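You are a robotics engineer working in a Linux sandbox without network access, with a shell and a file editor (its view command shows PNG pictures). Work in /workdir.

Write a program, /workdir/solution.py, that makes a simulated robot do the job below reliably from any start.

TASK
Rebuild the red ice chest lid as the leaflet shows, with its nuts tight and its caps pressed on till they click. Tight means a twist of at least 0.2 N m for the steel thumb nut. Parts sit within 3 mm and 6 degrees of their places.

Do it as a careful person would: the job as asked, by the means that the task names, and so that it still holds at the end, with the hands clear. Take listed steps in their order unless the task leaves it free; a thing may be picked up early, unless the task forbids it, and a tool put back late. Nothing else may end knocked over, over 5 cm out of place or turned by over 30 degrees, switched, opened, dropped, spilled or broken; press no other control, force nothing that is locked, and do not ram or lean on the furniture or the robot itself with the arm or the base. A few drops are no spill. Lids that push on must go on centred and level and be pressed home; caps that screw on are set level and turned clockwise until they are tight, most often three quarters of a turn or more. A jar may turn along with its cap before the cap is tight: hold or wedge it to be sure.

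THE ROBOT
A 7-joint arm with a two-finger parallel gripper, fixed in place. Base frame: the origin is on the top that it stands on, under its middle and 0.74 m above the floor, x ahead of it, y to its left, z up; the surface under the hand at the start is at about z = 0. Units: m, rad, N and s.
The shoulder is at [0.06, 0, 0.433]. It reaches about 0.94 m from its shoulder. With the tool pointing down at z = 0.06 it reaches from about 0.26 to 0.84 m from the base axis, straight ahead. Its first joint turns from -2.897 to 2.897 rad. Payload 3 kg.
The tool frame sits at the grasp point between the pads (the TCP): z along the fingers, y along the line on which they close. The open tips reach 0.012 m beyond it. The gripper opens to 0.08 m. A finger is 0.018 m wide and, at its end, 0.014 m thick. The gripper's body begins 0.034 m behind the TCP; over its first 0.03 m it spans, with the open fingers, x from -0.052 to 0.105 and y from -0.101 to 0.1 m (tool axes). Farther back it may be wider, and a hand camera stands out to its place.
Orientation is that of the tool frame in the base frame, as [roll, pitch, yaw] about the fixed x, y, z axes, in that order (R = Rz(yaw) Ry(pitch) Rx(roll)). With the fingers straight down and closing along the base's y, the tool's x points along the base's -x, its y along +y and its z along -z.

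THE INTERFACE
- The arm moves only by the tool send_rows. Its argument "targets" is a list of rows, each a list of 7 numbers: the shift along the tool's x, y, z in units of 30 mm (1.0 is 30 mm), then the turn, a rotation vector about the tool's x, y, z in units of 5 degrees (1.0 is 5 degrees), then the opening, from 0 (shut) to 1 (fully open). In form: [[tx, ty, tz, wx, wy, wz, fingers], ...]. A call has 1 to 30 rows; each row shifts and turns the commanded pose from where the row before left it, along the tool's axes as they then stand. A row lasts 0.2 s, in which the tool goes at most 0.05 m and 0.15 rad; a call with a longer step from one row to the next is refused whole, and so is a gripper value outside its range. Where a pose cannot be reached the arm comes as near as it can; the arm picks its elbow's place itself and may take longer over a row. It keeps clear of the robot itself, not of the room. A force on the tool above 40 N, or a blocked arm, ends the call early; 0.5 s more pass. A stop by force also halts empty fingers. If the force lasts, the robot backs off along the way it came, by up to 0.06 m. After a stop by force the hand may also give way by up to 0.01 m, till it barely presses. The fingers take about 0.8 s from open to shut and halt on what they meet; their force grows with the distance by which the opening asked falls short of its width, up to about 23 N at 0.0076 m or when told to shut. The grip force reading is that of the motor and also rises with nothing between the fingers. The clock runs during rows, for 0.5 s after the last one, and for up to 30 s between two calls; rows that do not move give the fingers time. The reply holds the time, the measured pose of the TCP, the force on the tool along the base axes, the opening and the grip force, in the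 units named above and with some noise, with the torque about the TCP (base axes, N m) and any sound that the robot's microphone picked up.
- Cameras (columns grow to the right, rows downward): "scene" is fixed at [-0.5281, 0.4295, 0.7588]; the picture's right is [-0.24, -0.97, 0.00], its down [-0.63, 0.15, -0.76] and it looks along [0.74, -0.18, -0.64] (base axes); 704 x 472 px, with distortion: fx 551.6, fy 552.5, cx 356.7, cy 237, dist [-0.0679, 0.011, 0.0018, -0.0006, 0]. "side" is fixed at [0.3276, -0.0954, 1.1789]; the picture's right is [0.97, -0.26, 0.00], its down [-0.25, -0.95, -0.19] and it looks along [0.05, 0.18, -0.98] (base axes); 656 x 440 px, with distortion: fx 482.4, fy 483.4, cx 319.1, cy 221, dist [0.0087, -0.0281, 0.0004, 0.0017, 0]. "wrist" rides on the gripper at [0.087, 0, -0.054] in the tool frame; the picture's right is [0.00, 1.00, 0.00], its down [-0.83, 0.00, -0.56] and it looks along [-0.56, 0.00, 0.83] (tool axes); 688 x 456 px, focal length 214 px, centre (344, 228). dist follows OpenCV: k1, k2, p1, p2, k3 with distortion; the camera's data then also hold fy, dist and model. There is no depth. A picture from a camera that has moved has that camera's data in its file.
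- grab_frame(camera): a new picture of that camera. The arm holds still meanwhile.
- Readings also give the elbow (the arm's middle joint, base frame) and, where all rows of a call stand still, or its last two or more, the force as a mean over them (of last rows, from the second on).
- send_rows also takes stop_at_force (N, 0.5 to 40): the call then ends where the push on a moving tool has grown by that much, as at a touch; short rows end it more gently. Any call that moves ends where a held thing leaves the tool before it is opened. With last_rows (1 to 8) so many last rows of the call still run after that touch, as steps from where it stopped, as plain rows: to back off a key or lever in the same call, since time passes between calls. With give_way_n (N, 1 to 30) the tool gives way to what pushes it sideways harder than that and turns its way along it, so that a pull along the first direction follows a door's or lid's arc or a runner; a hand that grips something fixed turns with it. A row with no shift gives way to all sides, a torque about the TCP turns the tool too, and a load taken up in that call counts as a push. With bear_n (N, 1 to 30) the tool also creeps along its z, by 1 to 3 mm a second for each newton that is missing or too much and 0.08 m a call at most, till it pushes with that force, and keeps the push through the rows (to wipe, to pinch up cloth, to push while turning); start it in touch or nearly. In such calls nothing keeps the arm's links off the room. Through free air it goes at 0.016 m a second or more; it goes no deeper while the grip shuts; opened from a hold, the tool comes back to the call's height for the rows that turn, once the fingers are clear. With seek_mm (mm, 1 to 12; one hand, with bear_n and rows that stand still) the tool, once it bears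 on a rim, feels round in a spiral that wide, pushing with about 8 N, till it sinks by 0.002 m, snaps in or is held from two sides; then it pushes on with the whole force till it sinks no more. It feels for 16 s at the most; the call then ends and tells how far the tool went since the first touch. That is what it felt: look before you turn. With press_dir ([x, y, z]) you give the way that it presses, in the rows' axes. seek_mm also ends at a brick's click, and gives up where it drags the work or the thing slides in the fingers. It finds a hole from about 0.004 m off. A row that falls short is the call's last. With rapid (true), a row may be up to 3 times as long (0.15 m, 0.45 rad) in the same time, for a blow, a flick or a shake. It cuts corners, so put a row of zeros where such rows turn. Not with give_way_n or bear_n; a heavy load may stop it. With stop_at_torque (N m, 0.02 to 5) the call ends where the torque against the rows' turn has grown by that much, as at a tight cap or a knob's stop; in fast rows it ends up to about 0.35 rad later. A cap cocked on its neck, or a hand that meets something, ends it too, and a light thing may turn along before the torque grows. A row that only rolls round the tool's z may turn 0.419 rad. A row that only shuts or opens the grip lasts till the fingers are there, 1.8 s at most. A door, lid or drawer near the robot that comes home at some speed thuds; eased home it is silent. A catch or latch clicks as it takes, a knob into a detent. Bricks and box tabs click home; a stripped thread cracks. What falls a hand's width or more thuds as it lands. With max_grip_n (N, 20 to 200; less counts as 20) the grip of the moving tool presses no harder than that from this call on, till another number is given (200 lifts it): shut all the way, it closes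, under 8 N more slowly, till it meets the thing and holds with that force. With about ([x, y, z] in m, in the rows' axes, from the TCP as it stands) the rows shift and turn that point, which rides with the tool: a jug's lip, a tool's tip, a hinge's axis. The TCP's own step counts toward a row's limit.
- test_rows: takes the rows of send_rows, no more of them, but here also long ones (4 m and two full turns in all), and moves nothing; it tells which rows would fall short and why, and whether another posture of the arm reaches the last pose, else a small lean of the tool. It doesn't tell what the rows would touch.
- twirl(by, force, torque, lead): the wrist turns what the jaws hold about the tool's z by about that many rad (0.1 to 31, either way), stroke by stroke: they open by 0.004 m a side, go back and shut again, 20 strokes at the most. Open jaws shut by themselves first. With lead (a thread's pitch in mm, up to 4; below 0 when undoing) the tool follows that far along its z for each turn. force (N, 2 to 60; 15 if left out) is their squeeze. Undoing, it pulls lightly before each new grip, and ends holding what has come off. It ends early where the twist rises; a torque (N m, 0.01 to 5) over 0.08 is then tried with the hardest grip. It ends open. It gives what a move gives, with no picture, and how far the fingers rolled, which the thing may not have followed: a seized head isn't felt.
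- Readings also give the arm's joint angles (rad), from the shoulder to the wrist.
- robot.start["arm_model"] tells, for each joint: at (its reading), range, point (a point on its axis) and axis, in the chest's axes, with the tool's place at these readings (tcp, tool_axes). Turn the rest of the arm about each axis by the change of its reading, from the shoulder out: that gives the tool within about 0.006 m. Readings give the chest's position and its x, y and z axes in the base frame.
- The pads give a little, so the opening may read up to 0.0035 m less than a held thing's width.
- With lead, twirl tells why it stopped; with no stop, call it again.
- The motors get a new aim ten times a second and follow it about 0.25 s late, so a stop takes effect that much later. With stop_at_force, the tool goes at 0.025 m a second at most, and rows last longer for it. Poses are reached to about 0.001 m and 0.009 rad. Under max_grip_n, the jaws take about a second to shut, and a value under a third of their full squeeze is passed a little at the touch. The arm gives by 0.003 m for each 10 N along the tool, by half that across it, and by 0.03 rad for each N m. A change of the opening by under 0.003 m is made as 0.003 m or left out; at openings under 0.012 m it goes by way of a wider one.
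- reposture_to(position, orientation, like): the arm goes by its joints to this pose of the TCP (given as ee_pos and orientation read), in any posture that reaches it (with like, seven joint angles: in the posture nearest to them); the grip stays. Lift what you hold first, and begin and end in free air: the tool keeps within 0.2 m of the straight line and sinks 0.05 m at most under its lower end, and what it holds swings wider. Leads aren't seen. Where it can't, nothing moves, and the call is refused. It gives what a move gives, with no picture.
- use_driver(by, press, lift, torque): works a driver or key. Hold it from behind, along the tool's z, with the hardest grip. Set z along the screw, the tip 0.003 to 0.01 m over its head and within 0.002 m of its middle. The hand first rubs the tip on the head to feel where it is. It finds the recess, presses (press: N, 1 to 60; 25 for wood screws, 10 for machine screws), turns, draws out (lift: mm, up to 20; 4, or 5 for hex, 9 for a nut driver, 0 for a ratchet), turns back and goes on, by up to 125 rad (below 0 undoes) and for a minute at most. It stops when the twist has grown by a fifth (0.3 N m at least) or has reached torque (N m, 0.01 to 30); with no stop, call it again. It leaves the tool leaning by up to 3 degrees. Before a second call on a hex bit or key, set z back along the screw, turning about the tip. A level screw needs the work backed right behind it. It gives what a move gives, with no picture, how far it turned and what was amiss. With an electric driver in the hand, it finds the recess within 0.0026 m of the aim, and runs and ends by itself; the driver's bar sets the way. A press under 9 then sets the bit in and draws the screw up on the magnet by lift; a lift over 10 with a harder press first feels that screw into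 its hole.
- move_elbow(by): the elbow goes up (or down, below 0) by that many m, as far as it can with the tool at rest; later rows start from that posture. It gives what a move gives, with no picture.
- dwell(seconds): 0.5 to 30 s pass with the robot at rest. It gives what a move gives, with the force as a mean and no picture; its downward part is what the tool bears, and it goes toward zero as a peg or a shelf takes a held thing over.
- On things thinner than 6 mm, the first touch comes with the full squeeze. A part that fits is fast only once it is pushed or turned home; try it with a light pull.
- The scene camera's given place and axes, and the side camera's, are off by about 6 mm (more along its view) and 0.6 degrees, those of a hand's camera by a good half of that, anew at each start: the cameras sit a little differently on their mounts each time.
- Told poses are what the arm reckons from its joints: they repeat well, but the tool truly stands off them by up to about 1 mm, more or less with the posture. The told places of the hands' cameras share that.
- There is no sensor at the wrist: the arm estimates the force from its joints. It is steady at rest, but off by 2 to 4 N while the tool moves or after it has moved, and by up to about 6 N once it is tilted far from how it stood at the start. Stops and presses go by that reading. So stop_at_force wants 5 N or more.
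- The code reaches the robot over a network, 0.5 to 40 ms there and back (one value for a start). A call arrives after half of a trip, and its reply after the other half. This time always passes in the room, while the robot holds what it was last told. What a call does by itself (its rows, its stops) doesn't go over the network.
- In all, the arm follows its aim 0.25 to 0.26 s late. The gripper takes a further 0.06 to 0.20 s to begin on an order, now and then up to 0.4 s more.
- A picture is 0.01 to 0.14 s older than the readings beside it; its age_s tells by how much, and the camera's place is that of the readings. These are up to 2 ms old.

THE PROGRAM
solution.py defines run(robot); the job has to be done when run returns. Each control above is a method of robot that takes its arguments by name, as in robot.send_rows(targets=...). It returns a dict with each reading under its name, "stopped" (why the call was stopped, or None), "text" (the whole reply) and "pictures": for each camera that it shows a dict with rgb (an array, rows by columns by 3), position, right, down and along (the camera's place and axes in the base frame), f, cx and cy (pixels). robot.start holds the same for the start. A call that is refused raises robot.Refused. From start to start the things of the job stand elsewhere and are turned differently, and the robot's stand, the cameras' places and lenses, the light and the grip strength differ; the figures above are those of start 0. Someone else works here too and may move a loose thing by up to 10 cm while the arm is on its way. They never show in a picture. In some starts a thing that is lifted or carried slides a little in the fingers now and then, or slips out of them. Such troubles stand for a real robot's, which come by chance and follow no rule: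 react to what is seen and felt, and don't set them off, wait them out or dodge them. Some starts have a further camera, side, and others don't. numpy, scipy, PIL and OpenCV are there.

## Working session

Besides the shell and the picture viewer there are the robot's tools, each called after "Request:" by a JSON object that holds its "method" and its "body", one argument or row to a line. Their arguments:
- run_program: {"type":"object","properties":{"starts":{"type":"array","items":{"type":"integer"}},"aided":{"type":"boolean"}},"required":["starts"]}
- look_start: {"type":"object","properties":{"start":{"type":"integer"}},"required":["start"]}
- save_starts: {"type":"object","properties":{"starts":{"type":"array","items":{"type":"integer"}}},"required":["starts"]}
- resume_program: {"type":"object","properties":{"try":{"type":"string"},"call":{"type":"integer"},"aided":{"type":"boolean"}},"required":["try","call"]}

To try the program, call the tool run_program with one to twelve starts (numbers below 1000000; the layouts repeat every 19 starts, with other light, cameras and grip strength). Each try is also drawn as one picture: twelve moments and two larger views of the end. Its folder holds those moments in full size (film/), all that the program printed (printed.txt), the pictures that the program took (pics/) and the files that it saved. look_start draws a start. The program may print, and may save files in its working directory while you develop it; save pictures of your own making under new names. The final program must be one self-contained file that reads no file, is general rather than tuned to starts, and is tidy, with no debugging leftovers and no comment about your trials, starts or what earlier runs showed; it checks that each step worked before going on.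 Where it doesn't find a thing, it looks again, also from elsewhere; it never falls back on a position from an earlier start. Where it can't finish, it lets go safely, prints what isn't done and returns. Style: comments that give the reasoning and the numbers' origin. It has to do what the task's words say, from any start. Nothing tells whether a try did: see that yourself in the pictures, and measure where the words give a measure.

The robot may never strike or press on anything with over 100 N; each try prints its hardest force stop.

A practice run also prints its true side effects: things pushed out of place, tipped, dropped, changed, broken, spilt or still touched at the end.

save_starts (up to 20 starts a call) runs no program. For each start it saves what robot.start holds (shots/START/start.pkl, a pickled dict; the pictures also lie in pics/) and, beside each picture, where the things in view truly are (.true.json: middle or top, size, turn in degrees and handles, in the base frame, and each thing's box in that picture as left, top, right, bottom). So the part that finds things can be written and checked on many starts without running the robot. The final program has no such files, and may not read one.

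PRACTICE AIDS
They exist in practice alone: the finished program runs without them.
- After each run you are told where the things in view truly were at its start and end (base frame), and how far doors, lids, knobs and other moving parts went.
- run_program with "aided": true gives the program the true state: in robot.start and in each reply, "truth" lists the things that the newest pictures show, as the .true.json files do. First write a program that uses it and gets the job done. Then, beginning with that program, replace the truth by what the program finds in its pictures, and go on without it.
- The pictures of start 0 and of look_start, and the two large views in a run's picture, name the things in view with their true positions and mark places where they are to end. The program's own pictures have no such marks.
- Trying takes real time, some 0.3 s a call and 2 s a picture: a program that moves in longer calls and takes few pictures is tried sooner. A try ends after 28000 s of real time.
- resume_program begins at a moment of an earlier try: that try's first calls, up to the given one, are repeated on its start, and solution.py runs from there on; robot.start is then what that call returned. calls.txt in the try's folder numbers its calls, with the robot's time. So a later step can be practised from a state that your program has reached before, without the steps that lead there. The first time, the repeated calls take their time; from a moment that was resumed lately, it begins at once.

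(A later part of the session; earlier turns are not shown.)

View /tmp/m_side0.png

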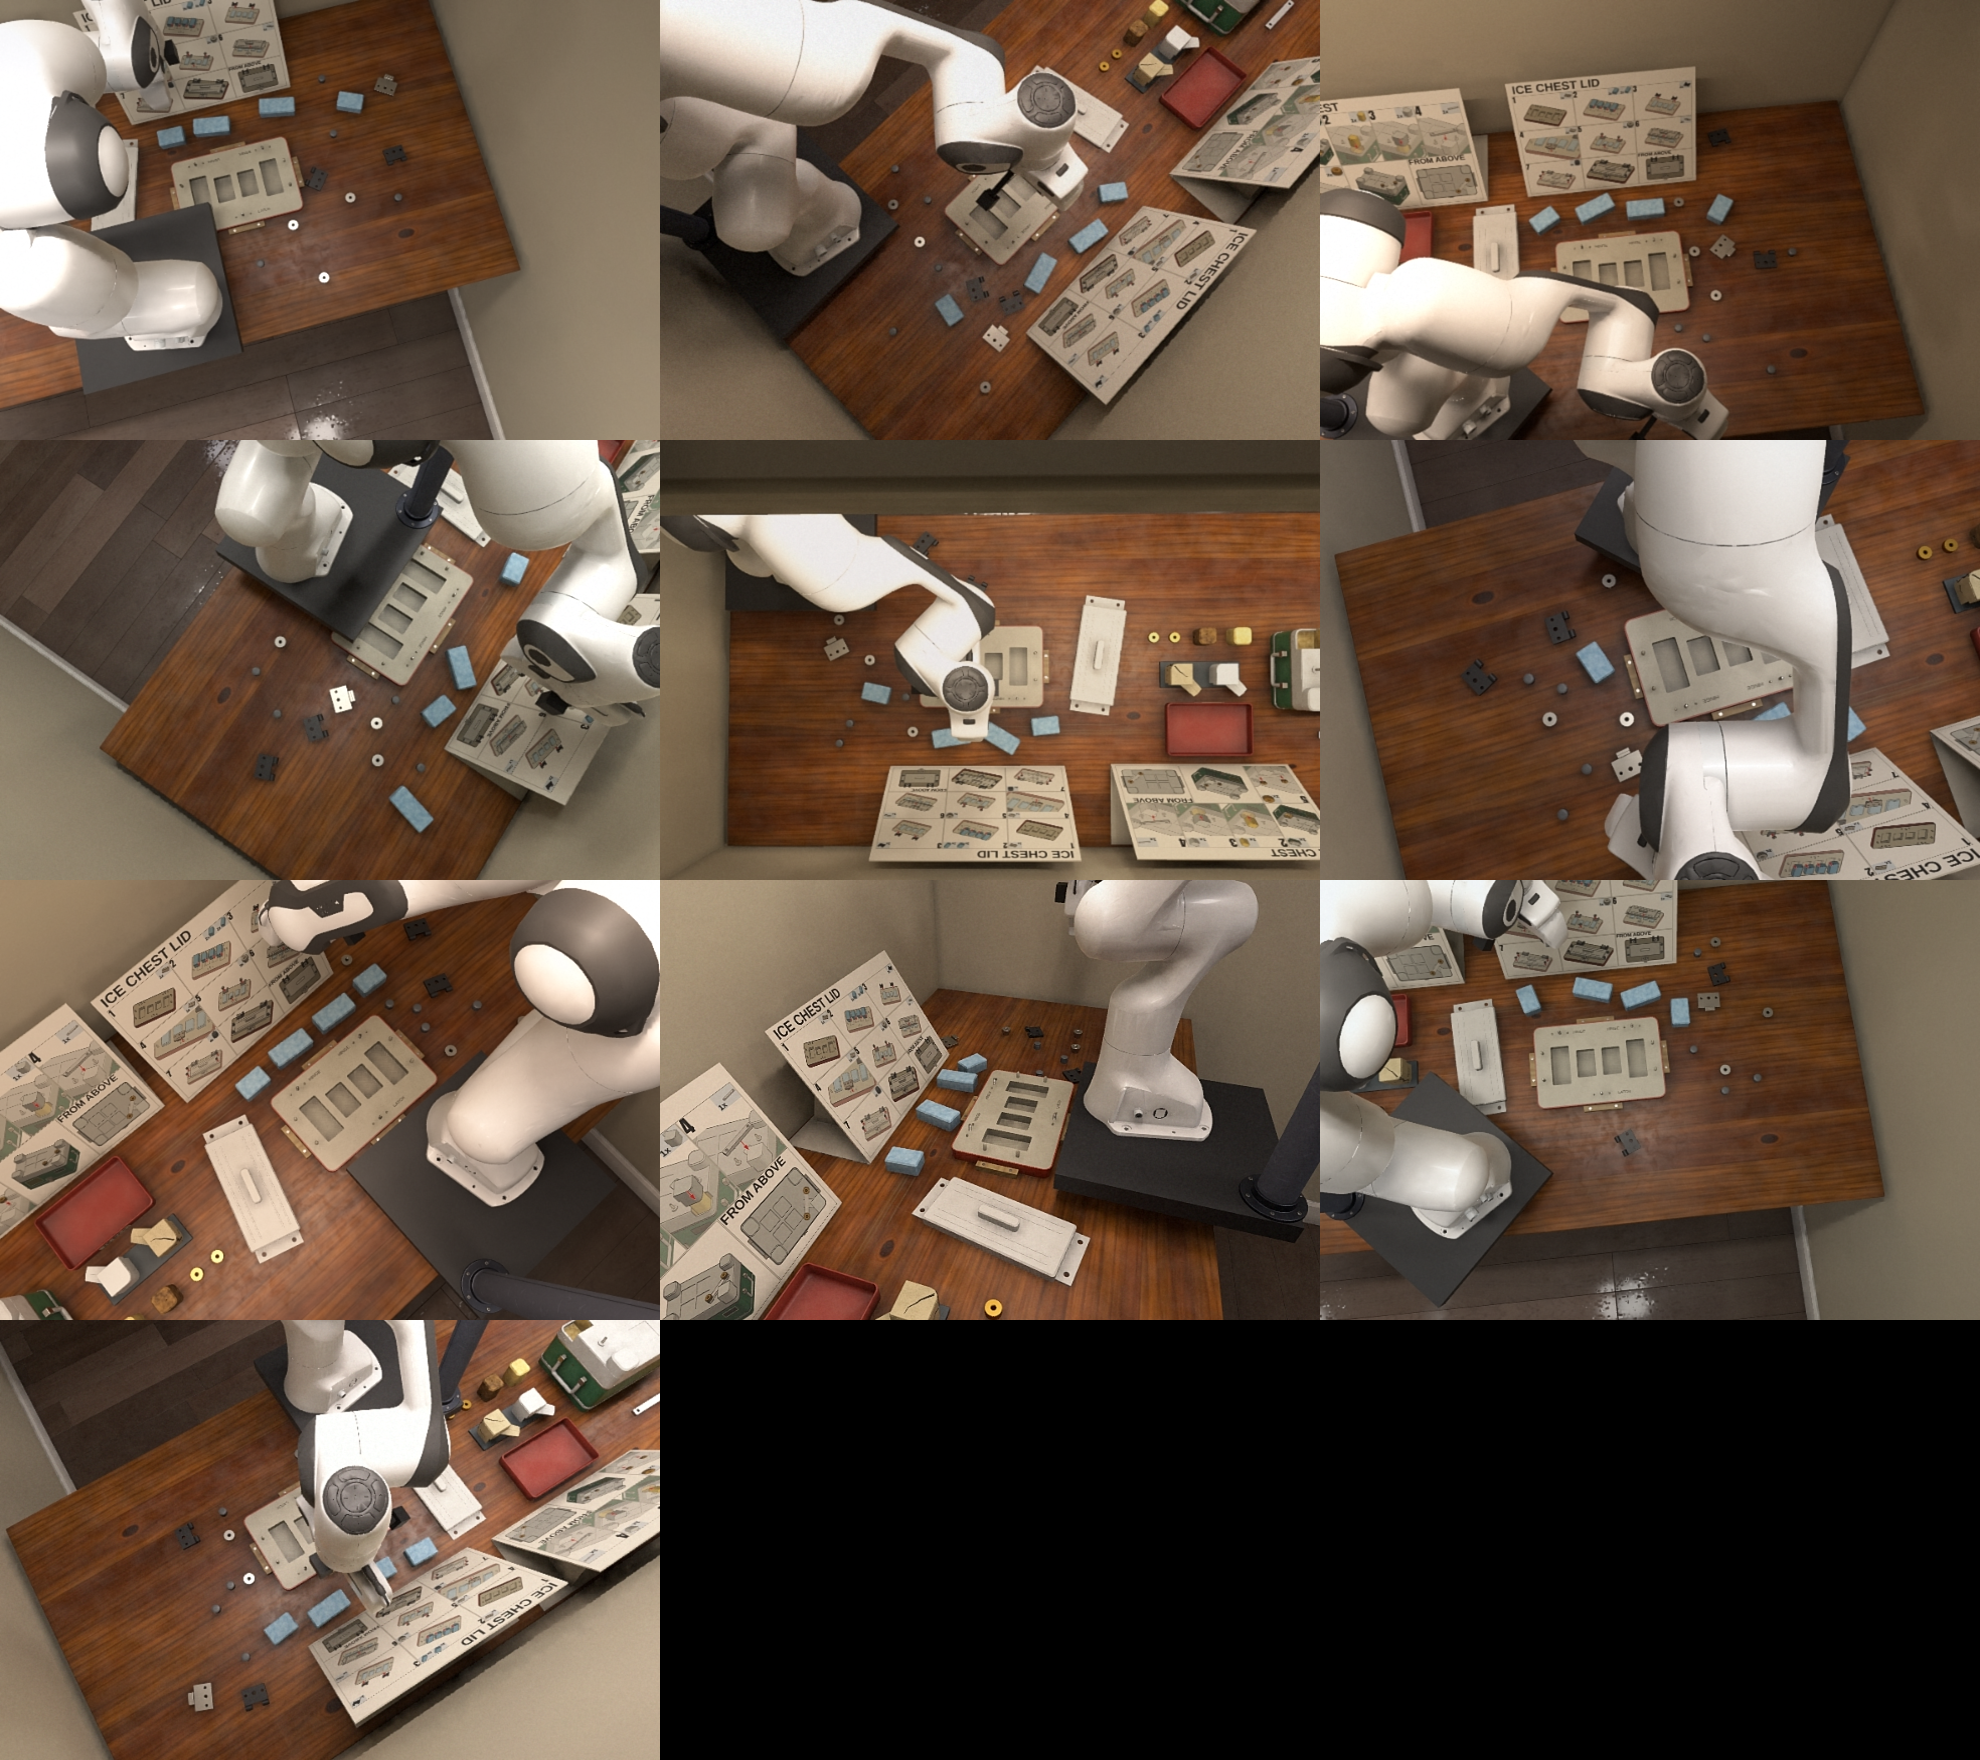

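View /tmp/m_scene0.png

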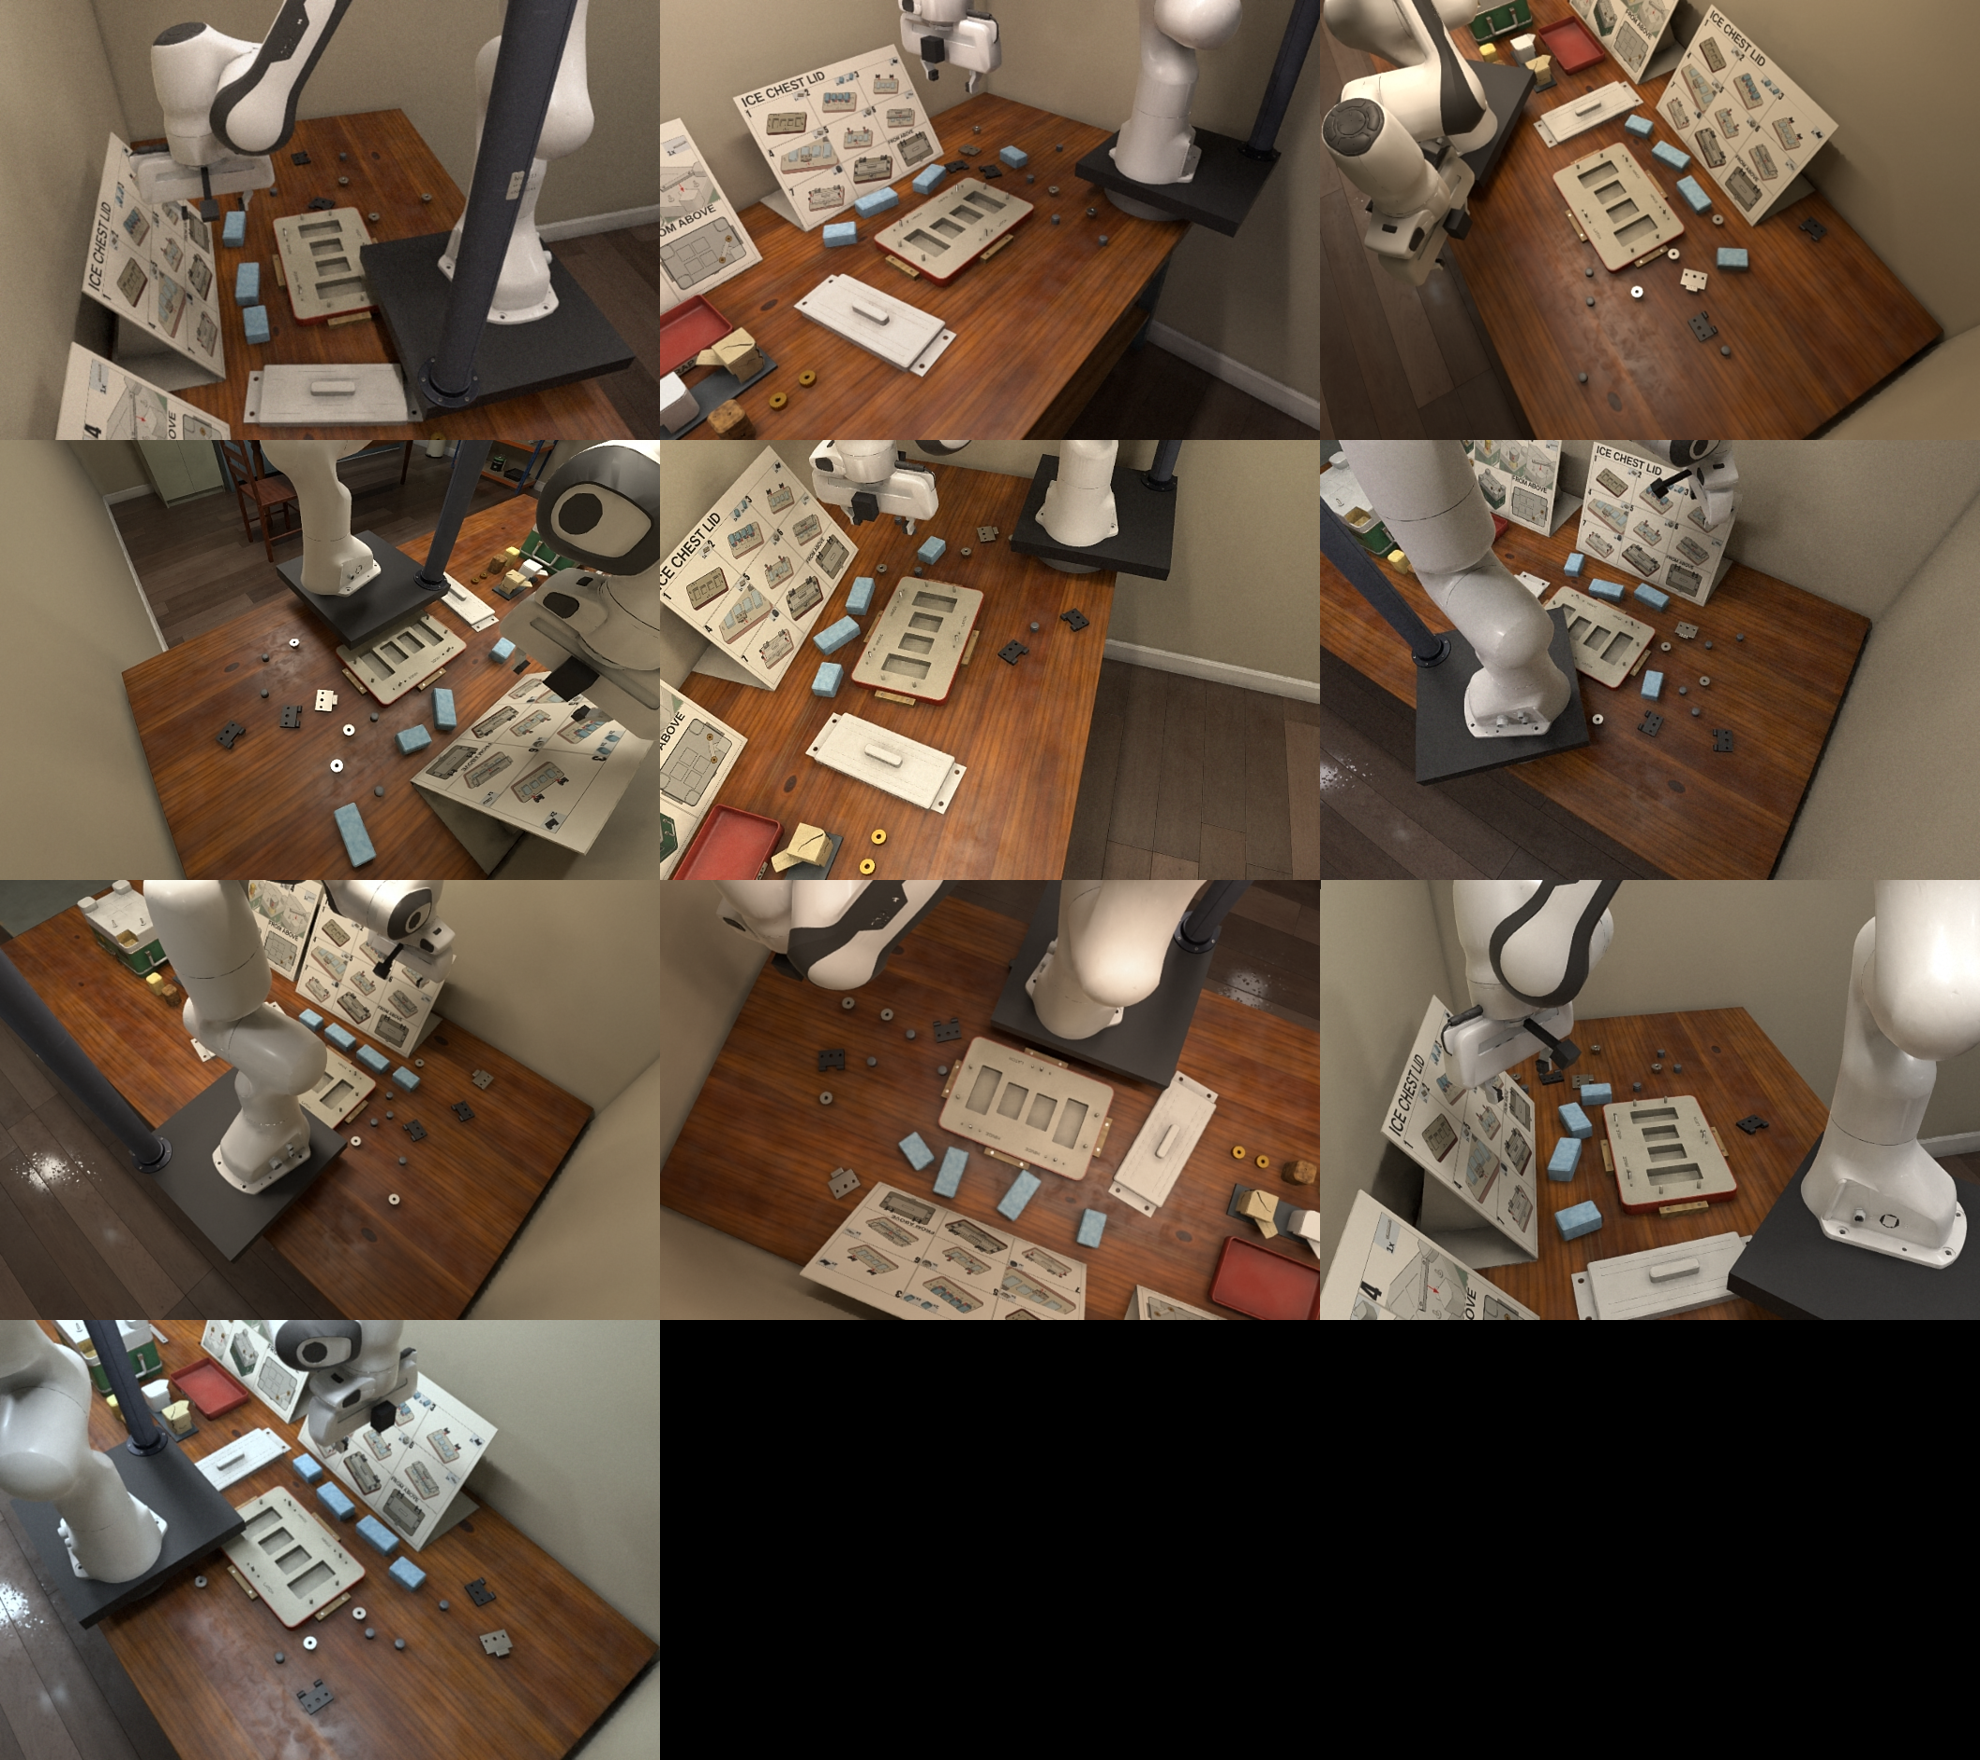

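View /tmp/m_side1.png

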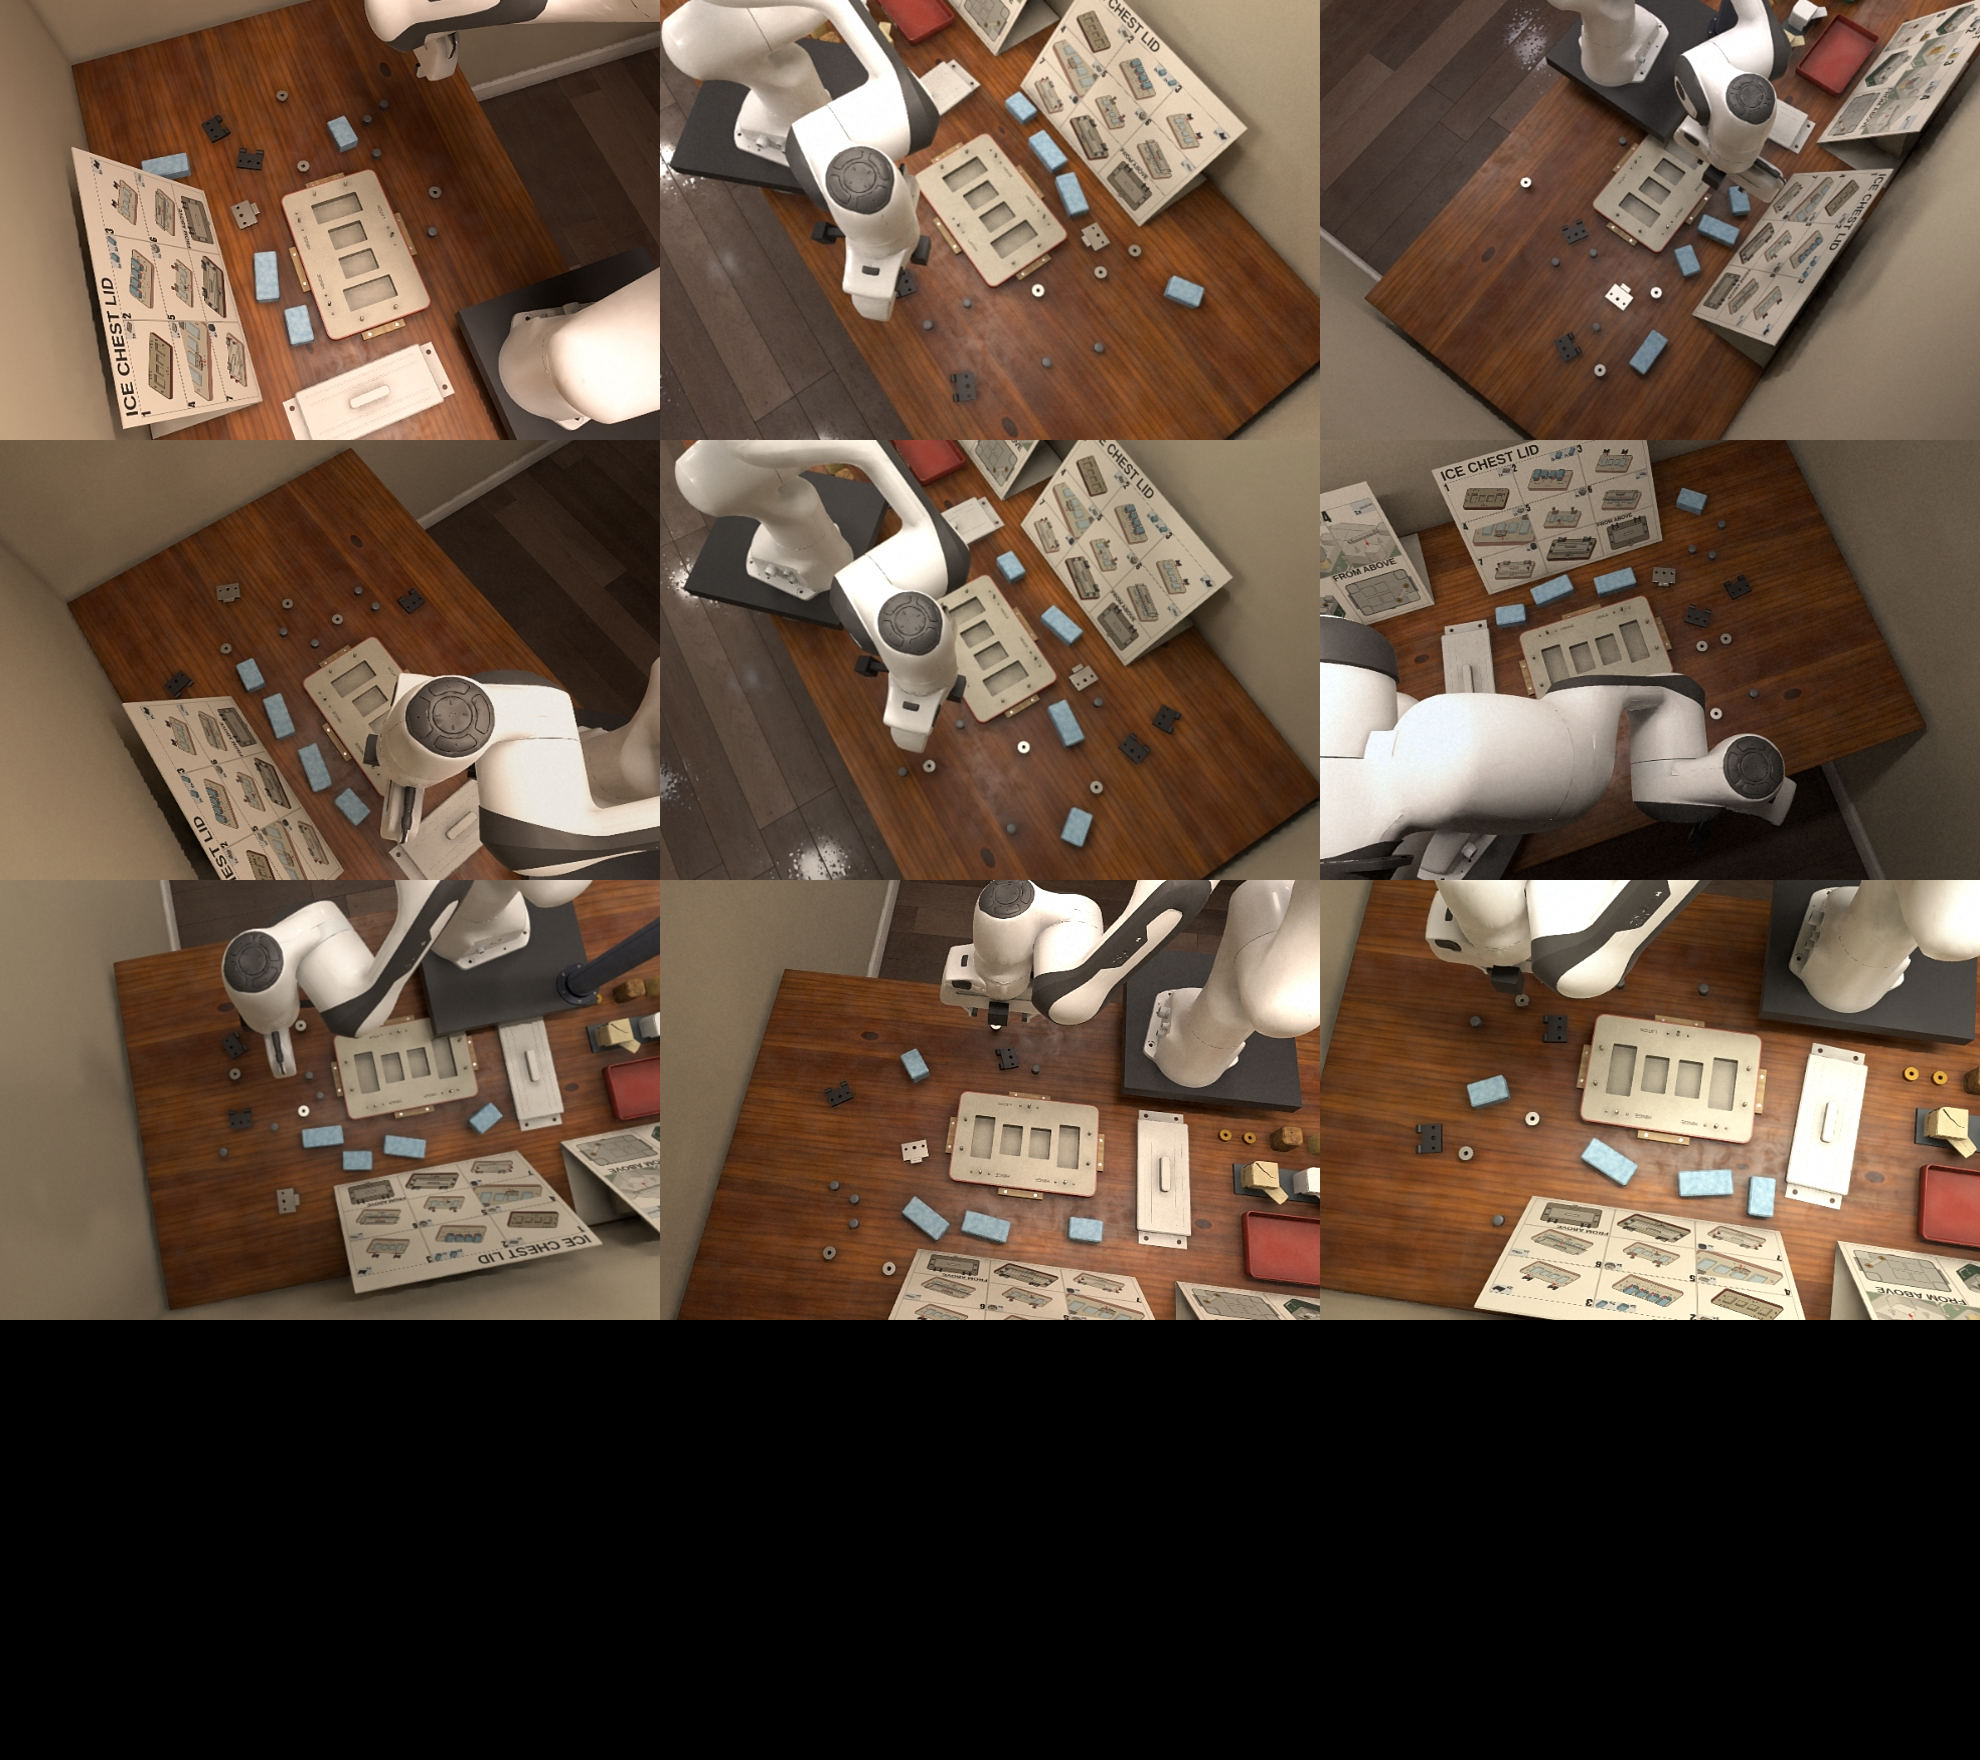

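```bash
cd /workdir; python3 -c "
import pickle,json,glob
import numpy as np
for s in range(19):
    d=pickle.load(open(f'shots/{s}/start.pkl','rb'))
    T={}
    for c in d['pictures']:
        for th in json.load(open(f'shots/{s}/pics/000_{c}.true.json'))['things']:
            T[(th['name'],tuple(th['centre']))]=th
    print(s,d['ee_pos'],len(T),[(k[0],k[1],v['yaw']) for k,v in T.items() if k[0] not in ('press cap','steel thumb nut','hinge leaf','latch catch','long foam block','short foam block')])
    r=[(round(float(np.hypot(k[1][0],k[1][1])),2),round(float(np.hypot(k[1][0]-0.06,k[1][1])),2),k[0]) for k in T if k[0] not in ('lid leaflet',)]
    r.sort()
    print('     ',r[:2],r[-2:])
"
```

```text
0 [0.1343, 0.4667, 0.2535] 16 [('lid liner', (-0.087, 0.325, 0.016), 77.0), ('lid leaflet', (0.195, 0.589, 0.133), 0.0)]
      [(0.23, 0.17, 'press cap'), (0.34, 0.36, 'lid liner')] [(0.69, 0.65, 'press cap'), (0.78, 0.73, 'latch catch')]
1 [0.3646, -0.2786, 0.3178] 16 [('lid liner', (0.665, -0.207, 0.016), -82.0), ('lid shell', (0.39, -0.26, 0.022), 180.0)]
      [(0.18, 0.13, 'steel thumb nut'), (0.23, 0.2, 'steel thumb nut')] [(0.7, 0.64, 'lid liner'), (0.71, 0.66, 'short foam block')]
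2 [0.2548, -0.3409, 0.2812] 16 [('lid liner', (0.289, 0.189, 0.016), 46.0), ('lid shell', (0.438, -0.071, 0.022), -45.0)]
      [(0.35, 0.3, 'lid liner'), (0.44, 0.38, 'lid shell')] [(0.82, 0.76, 'press cap'), (0.89, 0.83, 'hinge leaf')]
3 [0.0638, 0.5335, 0.258] 16 [('lid liner', (-0.284, 0.2, 0.016), 84.0), ('lid leaflet', (0.007, 0.596, 0.133), 0.0)]
      [(0.24, 0.18, 'steel thumb nut'), (0.31, 0.25, 'press cap')] [(0.55, 0.53, 'press cap'), (0.62, 0.59, 'long foam block')]
4 [0.375, -0.3069, 0.2947] 16 [('lid liner', (0.671, -0.233, 0.016), -99.0), ('lid shell', (0.39, -0.26, 0.022), 180.0)]
      [(0.15, 0.15, 'steel thumb nut'), (0.21, 0.21, 'latch catch')] [(0.68, 0.63, 'short foam block'), (0.71, 0.65, 'lid liner')]
5 [0.4849, 0.2426, 0.3044] 16 [('lid liner', (-0.011, 0.311, 0.016), 48.0), ('lid leaflet', (0.425, 0.411, 0.133), -45.0)]
      [(0.18, 0.12, 'steel thumb nut'), (0.3, 0.24, 'hinge leaf')] [(0.49, 0.43, 'press cap'), (0.57, 0.51, 'press cap')]
6 [0.4852, -0.0032, 0.2855] 16 [('lid liner', (0.25, 0.371, 0.016), -15.0), ('lid leaflet', (0.576, 0.157, 0.133), -87.0)]
      [(0.23, 0.18, 'steel thumb nut'), (0.29, 0.24, 'press cap')] [(0.52, 0.47, 'hinge leaf'), (0.62, 0.57, 'latch catch')]
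7 [0.2245, -0.3702, 0.3193] 15 [('lid liner', (0.223, 0.264, 0.016), -10.0)]
      [(0.14, 0.16, 'press cap'), (0.27, 0.24, 'hinge leaf')] [(0.54, 0.5, 'steel thumb nut'), (0.59, 0.54, 'latch catch')]
8 [0.4942, 0.1972, 0.2527] 16 [('lid liner', (0.235, 0.197, 0.016), 49.0), ('lid leaflet', (0.638, 0.199, 0.133), -45.0)]
      [(0.31, 0.26, 'lid liner'), (0.36, 0.32, 'hinge leaf')] [(0.8, 0.74, 'steel thumb nut'), (0.82, 0.76, 'steel thumb nut')]
9 [0.2611, 0.4087, 0.3043] 16 [('lid liner', (-0.071, 0.311, 0.016), 91.0), ('lid leaflet', (0.168, 0.577, 0.133), 0.0)]
      [(0.18, 0.13, 'steel thumb nut'), (0.32, 0.34, 'lid liner')] [(0.73, 0.69, 'hinge leaf'), (0.77, 0.72, 'latch catch')]
10 [0.1113, -0.5053, 0.3143] 16 [('lid liner', (0.326, -0.054, 0.016), 2.0), ('lid shell', (0.26, -0.31, 0.022), -90.0)]
      [(0.31, 0.3, 'press cap'), (0.33, 0.27, 'lid liner')] [(0.79, 0.76, 'hinge leaf'), (0.81, 0.77, 'long foam block')]
11 [0.334, -0.2933, 0.3166] 16 [('lid liner', (0.243, 0.149, 0.016), 52.0), ('lid shell', (0.438, -0.071, 0.022), -45.0)]
      [(0.29, 0.24, 'lid liner'), (0.39, 0.35, 'hinge leaf')] [(0.76, 0.71, 'press cap'), (0.87, 0.81, 'short foam block')]
12 [0.2325, 0.3952, 0.3369] 16 [('lid liner', (-0.083, 0.332, 0.016), 95.0), ('lid leaflet', (0.21, 0.592, 0.133), 0.0)]
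      [(0.22, 0.17, 'press cap'), (0.34, 0.36, 'lid liner')] [(0.72, 0.67, 'long foam block'), (0.76, 0.71, 'steel thumb nut')]
13 [0.4238, 0.0806, 0.3463] 16 [('lid liner', (0.248, 0.122, 0.016), 48.0), ('lid shell', (0.438, -0.071, 0.022), -45.0)]
      [(0.28, 0.22, 'lid liner'), (0.44, 0.38, 'lid shell')] [(0.87, 0.81, 'hinge leaf'), (0.87, 0.81, 'latch catch')]
14 [0.4022, -0.2712, 0.2968] 16 [('lid liner', (0.276, 0.185, 0.016), 44.0), ('lid shell', (0.438, -0.071, 0.022), -45.0)]
      [(0.33, 0.28, 'lid liner'), (0.44, 0.38, 'lid shell')] [(0.82, 0.76, 'hinge leaf'), (0.86, 0.8, 'hinge leaf')]
15 [0.2798, -0.397, 0.2542] 16 [('lid liner', (0.264, 0.145, 0.016), 37.0), ('lid shell', (0.438, -0.071, 0.022), -45.0)]
      [(0.3, 0.25, 'lid liner'), (0.44, 0.38, 'lid shell')] [(0.88, 0.82, 'press cap'), (0.88, 0.82, 'short foam block')]
16 [0.4632, 0.1758, 0.2706] 16 [('lid liner', (-0.068, 0.315, 0.016), 89.0), ('lid shell', (0.21, 0.26, 0.022), 0.0)]
      [(0.32, 0.34, 'lid liner'), (0.33, 0.3, 'lid shell')] [(0.73, 0.69, 'latch catch'), (0.75, 0.7, 'press cap')]
17 [0.099, -0.3892, 0.2558] 16 [('lid liner', (0.293, -0.025, 0.016), 0.0), ('lid shell', (0.26, -0.31, 0.022), -90.0)]
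      [(0.29, 0.23, 'lid liner'), (0.31, 0.3, 'press cap')] [(0.79, 0.76, 'press cap'), (0.85, 0.81, 'steel thumb nut')]
18 [0.2078, -0.4825, 0.28] 16 [('lid liner', (0.299, 0.016, 0.016), -5.0), ('lid shell', (0.26, -0.26, 0.022), -90.0)]
      [(0.24, 0.23, 'press cap'), (0.3, 0.24, 'lid liner')] [(0.75, 0.71, 'press cap'), (0.79, 0.76, 'hinge leaf')]
```

Request:
{"method": "look_start", "body": {
  "start": 17
}}

```text
t: 0.0
ee_pos: [0.099, -0.3892, 0.2558]
orientation: [3.142, 0.002, -3.14]
force: [0.0, 0.0, 0.0]
ft_torque: [0.0, 0.0, 0.0]
opening: 0.0801
gripper_force: 0.0
joint angles: [-1.47, -0.124, -0.002, 2.752, 0.002, 0.513, -1.475]
elbow: [0.0642, -0.043, 0.7571]
chest position: [0.0, 0.0, 0.433]
chest axes: [[1.0, 0.0004, 0.0], [-0.0004, 1.0, 0.0], [0.0, 0.0, 1.0]]
pictures: runs/002_start17/pics/000_scene.png, runs/002_start17/pics/000_wrist.png, runs/002_start17/pics/000_side.png
```

View /workdir/runs/002_start17/pics/000_side.png

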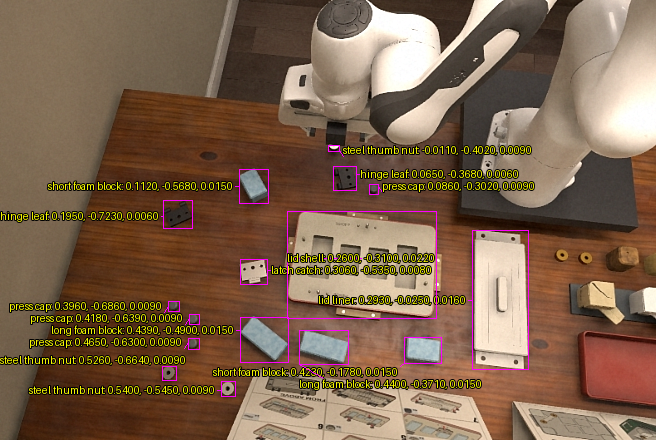

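```bash
mkdir -p /workdir/dev; cd /workdir; cat > dev/base0.py <<'EOF'
import numpy as np, pickle, time
from scipy.spatial.transform import Rotation as Rot
def Rz(a): return Rot.from_euler('z',a).as_matrix()
def down(yaw): return Rot.from_euler('xyz',[np.pi,0,yaw]).as_matrix()
class A:
    def __init__(s,robot):
        s.r=robot; s.last=robot.start; s.grip=1.0; s.n=0
    @property
    def p(s): return np.array(s.last['ee_pos'])
    @property
    def R(s): return Rot.from_euler('xyz',s.last['orientation']).as_matrix()
    def rows(s,p,R,step=0.04,turn=0.12):
        p0,R0=s.p,s.R
        rv=Rot.from_matrix(R0.T@R).as_rotvec()
        n=int(max(1,np.ceil(np.linalg.norm(p-p0)/step),np.ceil(np.linalg.norm(rv)/turn)))
        out=[]
        for i in range(n):
            Ri=R0@Rot.from_rotvec(rv*i/n).as_matrix()
            out.append([*(Ri.T@(p-p0)/n/0.03),*(rv/n/np.radians(5)),s.grip])
        return [[float(v) for v in r] for r in out]
    def go(s,p,R,**k):
        p=np.array(p,float)
        rows=s.rows(p,R,k.pop('step',0.04))
        for i in range(0,len(rows),30):
            s.last=s.r.send_rows(targets=rows[i:i+30],**k)
        print('go',np.round(p,4),'err',np.round((s.p-p)*1000,1),np.round(np.degrees(Rot.from_matrix(s.R@R.T).as_rotvec()),2),s.last['stopped'],s.last['joint angles'],s.last['t'],list(s.last.get('pictures',{})))
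    def pic(s,cam='wrist'):
        r=s.r.grab_frame(camera=cam)
        pickle.dump(r,open(f'f{s.n:03d}.pkl','wb')); s.n+=1
        return r
EOF
cat dev/base0.py > solution.py; cat >> solution.py <<'EOF'
def run(robot):
    a=A(robot)
    print([k for k in dir(robot) if not k.startswith('_')])
    print(robot.start.get('truth'))
    a.go([0.30,-0.30,0.35],down(np.pi))
    print(a.last['text']); print(a.last.keys())
    r=a.pic(); print(r['text']); print(r.keys())
    # leaflet
    R=Rot.from_euler('y',np.radians(-18)).as_matrix()@down(np.pi)
    n=np.array([-0.81,0,0.59]); up=np.array([0.59,0,0.81])
    c=np.array([0.59,-0.29,0.133])
    cam=np.array([0.087,0,-0.054])
    a.go(c+n*0.24+up*0.03-R@cam,R); a.pic()
    for v in (0.09,0.03):
        for u in (0.13,0,-0.13):
            a.go(c+n*0.15+up*v+[0,u,0]-R@cam,R); a.pic()
    a.go([0.30,-0.30,0.25],down(np.pi))
    for u in (0.1,0,-0.1):
        a.go([0.28,-0.31+u,0.10],down(np.pi)); a.pic()
    a.go([0.30,-0.30,0.25],down(np.pi))
EOF
```

```text
(no output)
```

Request:
{"method": "run_program", "body": {
  "starts": [17],
  "aided": true
}}

```text
start 17: the program ran to its end; ended at 21 s after 24 calls; force stops 0; side effects: none; picture: runs/003_start17/film.png
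truly, at the start (base frame, m): long foam block middle [0.439, -0.49, 0.015], turned -31.0 degrees; short foam block middle [0.423, -0.178, 0.015], turned -1.0 degrees; short foam block middle [0.112, -0.568, 0.015], turned -55.0 degrees; long foam block middle [0.44, -0.371, 0.015], turned -9.0 degrees; lid liner middle [0.293, -0.025, 0.016], turned 0.0 degrees; hinge leaf middle [0.065, -0.368, 0.006], turned -161.0 degrees; hinge leaf middle [0.195, -0.723, 0.006], turned 123.0 degrees; latch catch middle [0.306, -0.535, 0.008], turned 108.0 degrees; steel thumb nut middle [0.54, -0.545, 0.009], turned -131.0 degrees; steel thumb nut middle [0.526, -0.664, 0.009], turned 66.0 degrees; steel thumb nut middle [-0.011, -0.402, 0.009], turned -29.0 degrees; press cap middle [0.396, -0.686, 0.009], turned -70.0 degrees; press cap middle [0.086, -0.302, 0.009], turned -107.0 degrees; press cap middle [0.465, -0.63, 0.009], turned -105.0 degrees; press cap middle [0.418, -0.639, 0.009], turned 142.0 degrees; lid shell middle [0.26, -0.31, 0.022], turned -90.0 degrees
truly, at the end (base frame, m): long foam block middle [0.439, -0.49, 0.015], turned -31.0 degrees; short foam block middle [0.423, -0.178, 0.015], turned -1.0 degrees; short foam block middle [0.112, -0.568, 0.015], turned -55.0 degrees; long foam block middle [0.44, -0.371, 0.015], turned -9.0 degrees; lid liner middle [0.293, -0.025, 0.016], turned 0.0 degrees; hinge leaf middle [0.065, -0.368, 0.006], turned -161.0 degrees; hinge leaf middle [0.195, -0.723, 0.006], turned 123.0 degrees; latch catch middle [0.306, -0.535, 0.008], turned 108.0 degrees; steel thumb nut middle [0.54, -0.545, 0.009], turned -131.0 degrees; steel thumb nut middle [0.526, -0.664, 0.009], turned 66.0 degrees; steel thumb nut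 middle [-0.011, -0.402, 0.009], turned -29.0 degrees; press cap middle [0.396, -0.686, 0.009], turned -70.0 degrees; press cap middle [0.086, -0.302, 0.009], turned -107.0 degrees; press cap middle [0.465, -0.63, 0.009], turned -105.0 degrees; press cap middle [0.418, -0.639, 0.009], turned 142.0 degrees; lid shell middle [0.26, -0.31, 0.022], turned -90.0 degrees
022], 'size': [0.296, 0.196, 0.043], 'yaw': -90.0, 'tilt': 0, 'foot_top_z': [0.0, 0.043]}]
go [ 0.3  -0.3   0.35] err [ 0.  -0.3 -0.4] [-0.09  0.11  0.03] None [-1.187, -0.4, 0.302, 2.698, 0.152, 0.833, -1.012] 1.8 []
t: 1.8
ee_pos: [0.3, -0.3003, 0.3496]
orientation: [-3.14, -0.002, -3.141]
force: [1.0, 0.3, -0.1]
ft_torque: [-0.03, 0.16, -0.05]
opening: 0.0801
gripper_force: 0.0
joint angles: [-1.187, -0.4, 0.302, 2.698, 0.152, 0.833, -1.012]
elbow: [0.064, 0.0559, 0.7551]
joints allow a turn about the tool's z of: [3.665, -3.491]
chest position: [0.0, 0.0, 0.433]
chest axes: [[1.0, 0.0, 0.0], [0.0, 1.0, 0.0], [0.0, 0.0, 1.0]]
dict_keys(['stopped', 'text', 't', 'ee_pos', 'orientation', 'force', 'ft_torque', 'opening', 'gripper_force', 'joint angles', 'elbow', "joints allow a turn about the tool's z of", 'chest position', 'chest axes', 'truth', 'pictures'])
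taken
dict_keys(['stopped', 'text', 'taken', 'truth', 'pictures'])
go [ 0.5127 -0.29    0.2744] err [0.4 0.1 0.5] [ 0.09  0.01 -0.18] None [-0.976, 0.155, 0.403, 2.429, 0.356, 0.323, -0.904] 3.6 []
go [ 0.621  -0.16    0.2699] err [-0.3 -0.5 -0. ] [ 0.02  0.07 -0.2 ] None [-0.653, 0.271, 0.36, 2.309, 0.0, 0.278, -0.316] 5.2 []
go [ 0.621  -0.29    0.2699] err [ 0.6 -0.6  0.2] [0.2  0.01 0.27] None [-0.845, 0.393, 0.358, 2.112, 0.068, 0.389, -0.593] 6.6 []
go [ 0.621  -0.42    0.2699] err [-0.5 -0.5  0.7] [0.2  0.01 0.27] None [-0.955, 0.571, 0.316, 1.805, 0.07, 0.552, -0.764] 8.0 []
go [ 0.5856 -0.16    0.2213] err [ 1.7  0.5 -1.5] [-0.69 -0.39 -0.13] None [-0.59, 0.321, 0.281, 2.421, 0.051, 0.105, -0.384] 10.0 []
go [ 0.5856 -0.29    0.2213] err [-1.   0.  -1.4] [0.2  0.12 0.1 ] None [-0.906, 0.436, 0.38, 2.225, 0.056, 0.246, -0.632] 11.5 []
go [ 0.5856 -0.42    0.2213] err [ 0.7 -0.3  1.1] [ 0.31  0.18 -0.16] None [-1.028, 0.6, 0.349, 1.913, 0.047, 0.431, -0.792] 12.8 []
go [ 0.3  -0.3   0.25] err [-0.3  1.1 -1.4] [-0.26 -0.52 -0.09] None [-1.15, -0.131, 0.271, 2.786, 0.082, 0.473, -0.953] 15.1 []
go [ 0.28 -0.21  0.1 ] err [-2.1  0.8  0.3] [-0.32  0.34 -0.2 ] None [-0.668, 0.374, -0.209, 2.904, -0.492, -0.145, -0.372] 16.6 []
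go [ 0.28 -0.31  0.1 ] err [ 1.2 -1.1  0. ] [0.38 0.12 0.21] None [-1.15, 0.424, 0.075, 2.676, -0.531, 0.059, -0.555] 17.8 []
go [ 0.28 -0.41  0.1 ] err [0.2 0.1 0.1] [-0.03  0.   -0.03] None [-1.379, 0.527, 0.213, 2.426, -0.497, 0.225, -0.707] 19.1 []
go [ 0.3  -0.3   0.25] err [-0.4  1.1 -0.9] [-0.21 -0.11 -0.09] None [-1.45, -0.15, 0.592, 2.779, 0.175, 0.49, -1.016] 20.7 []
```

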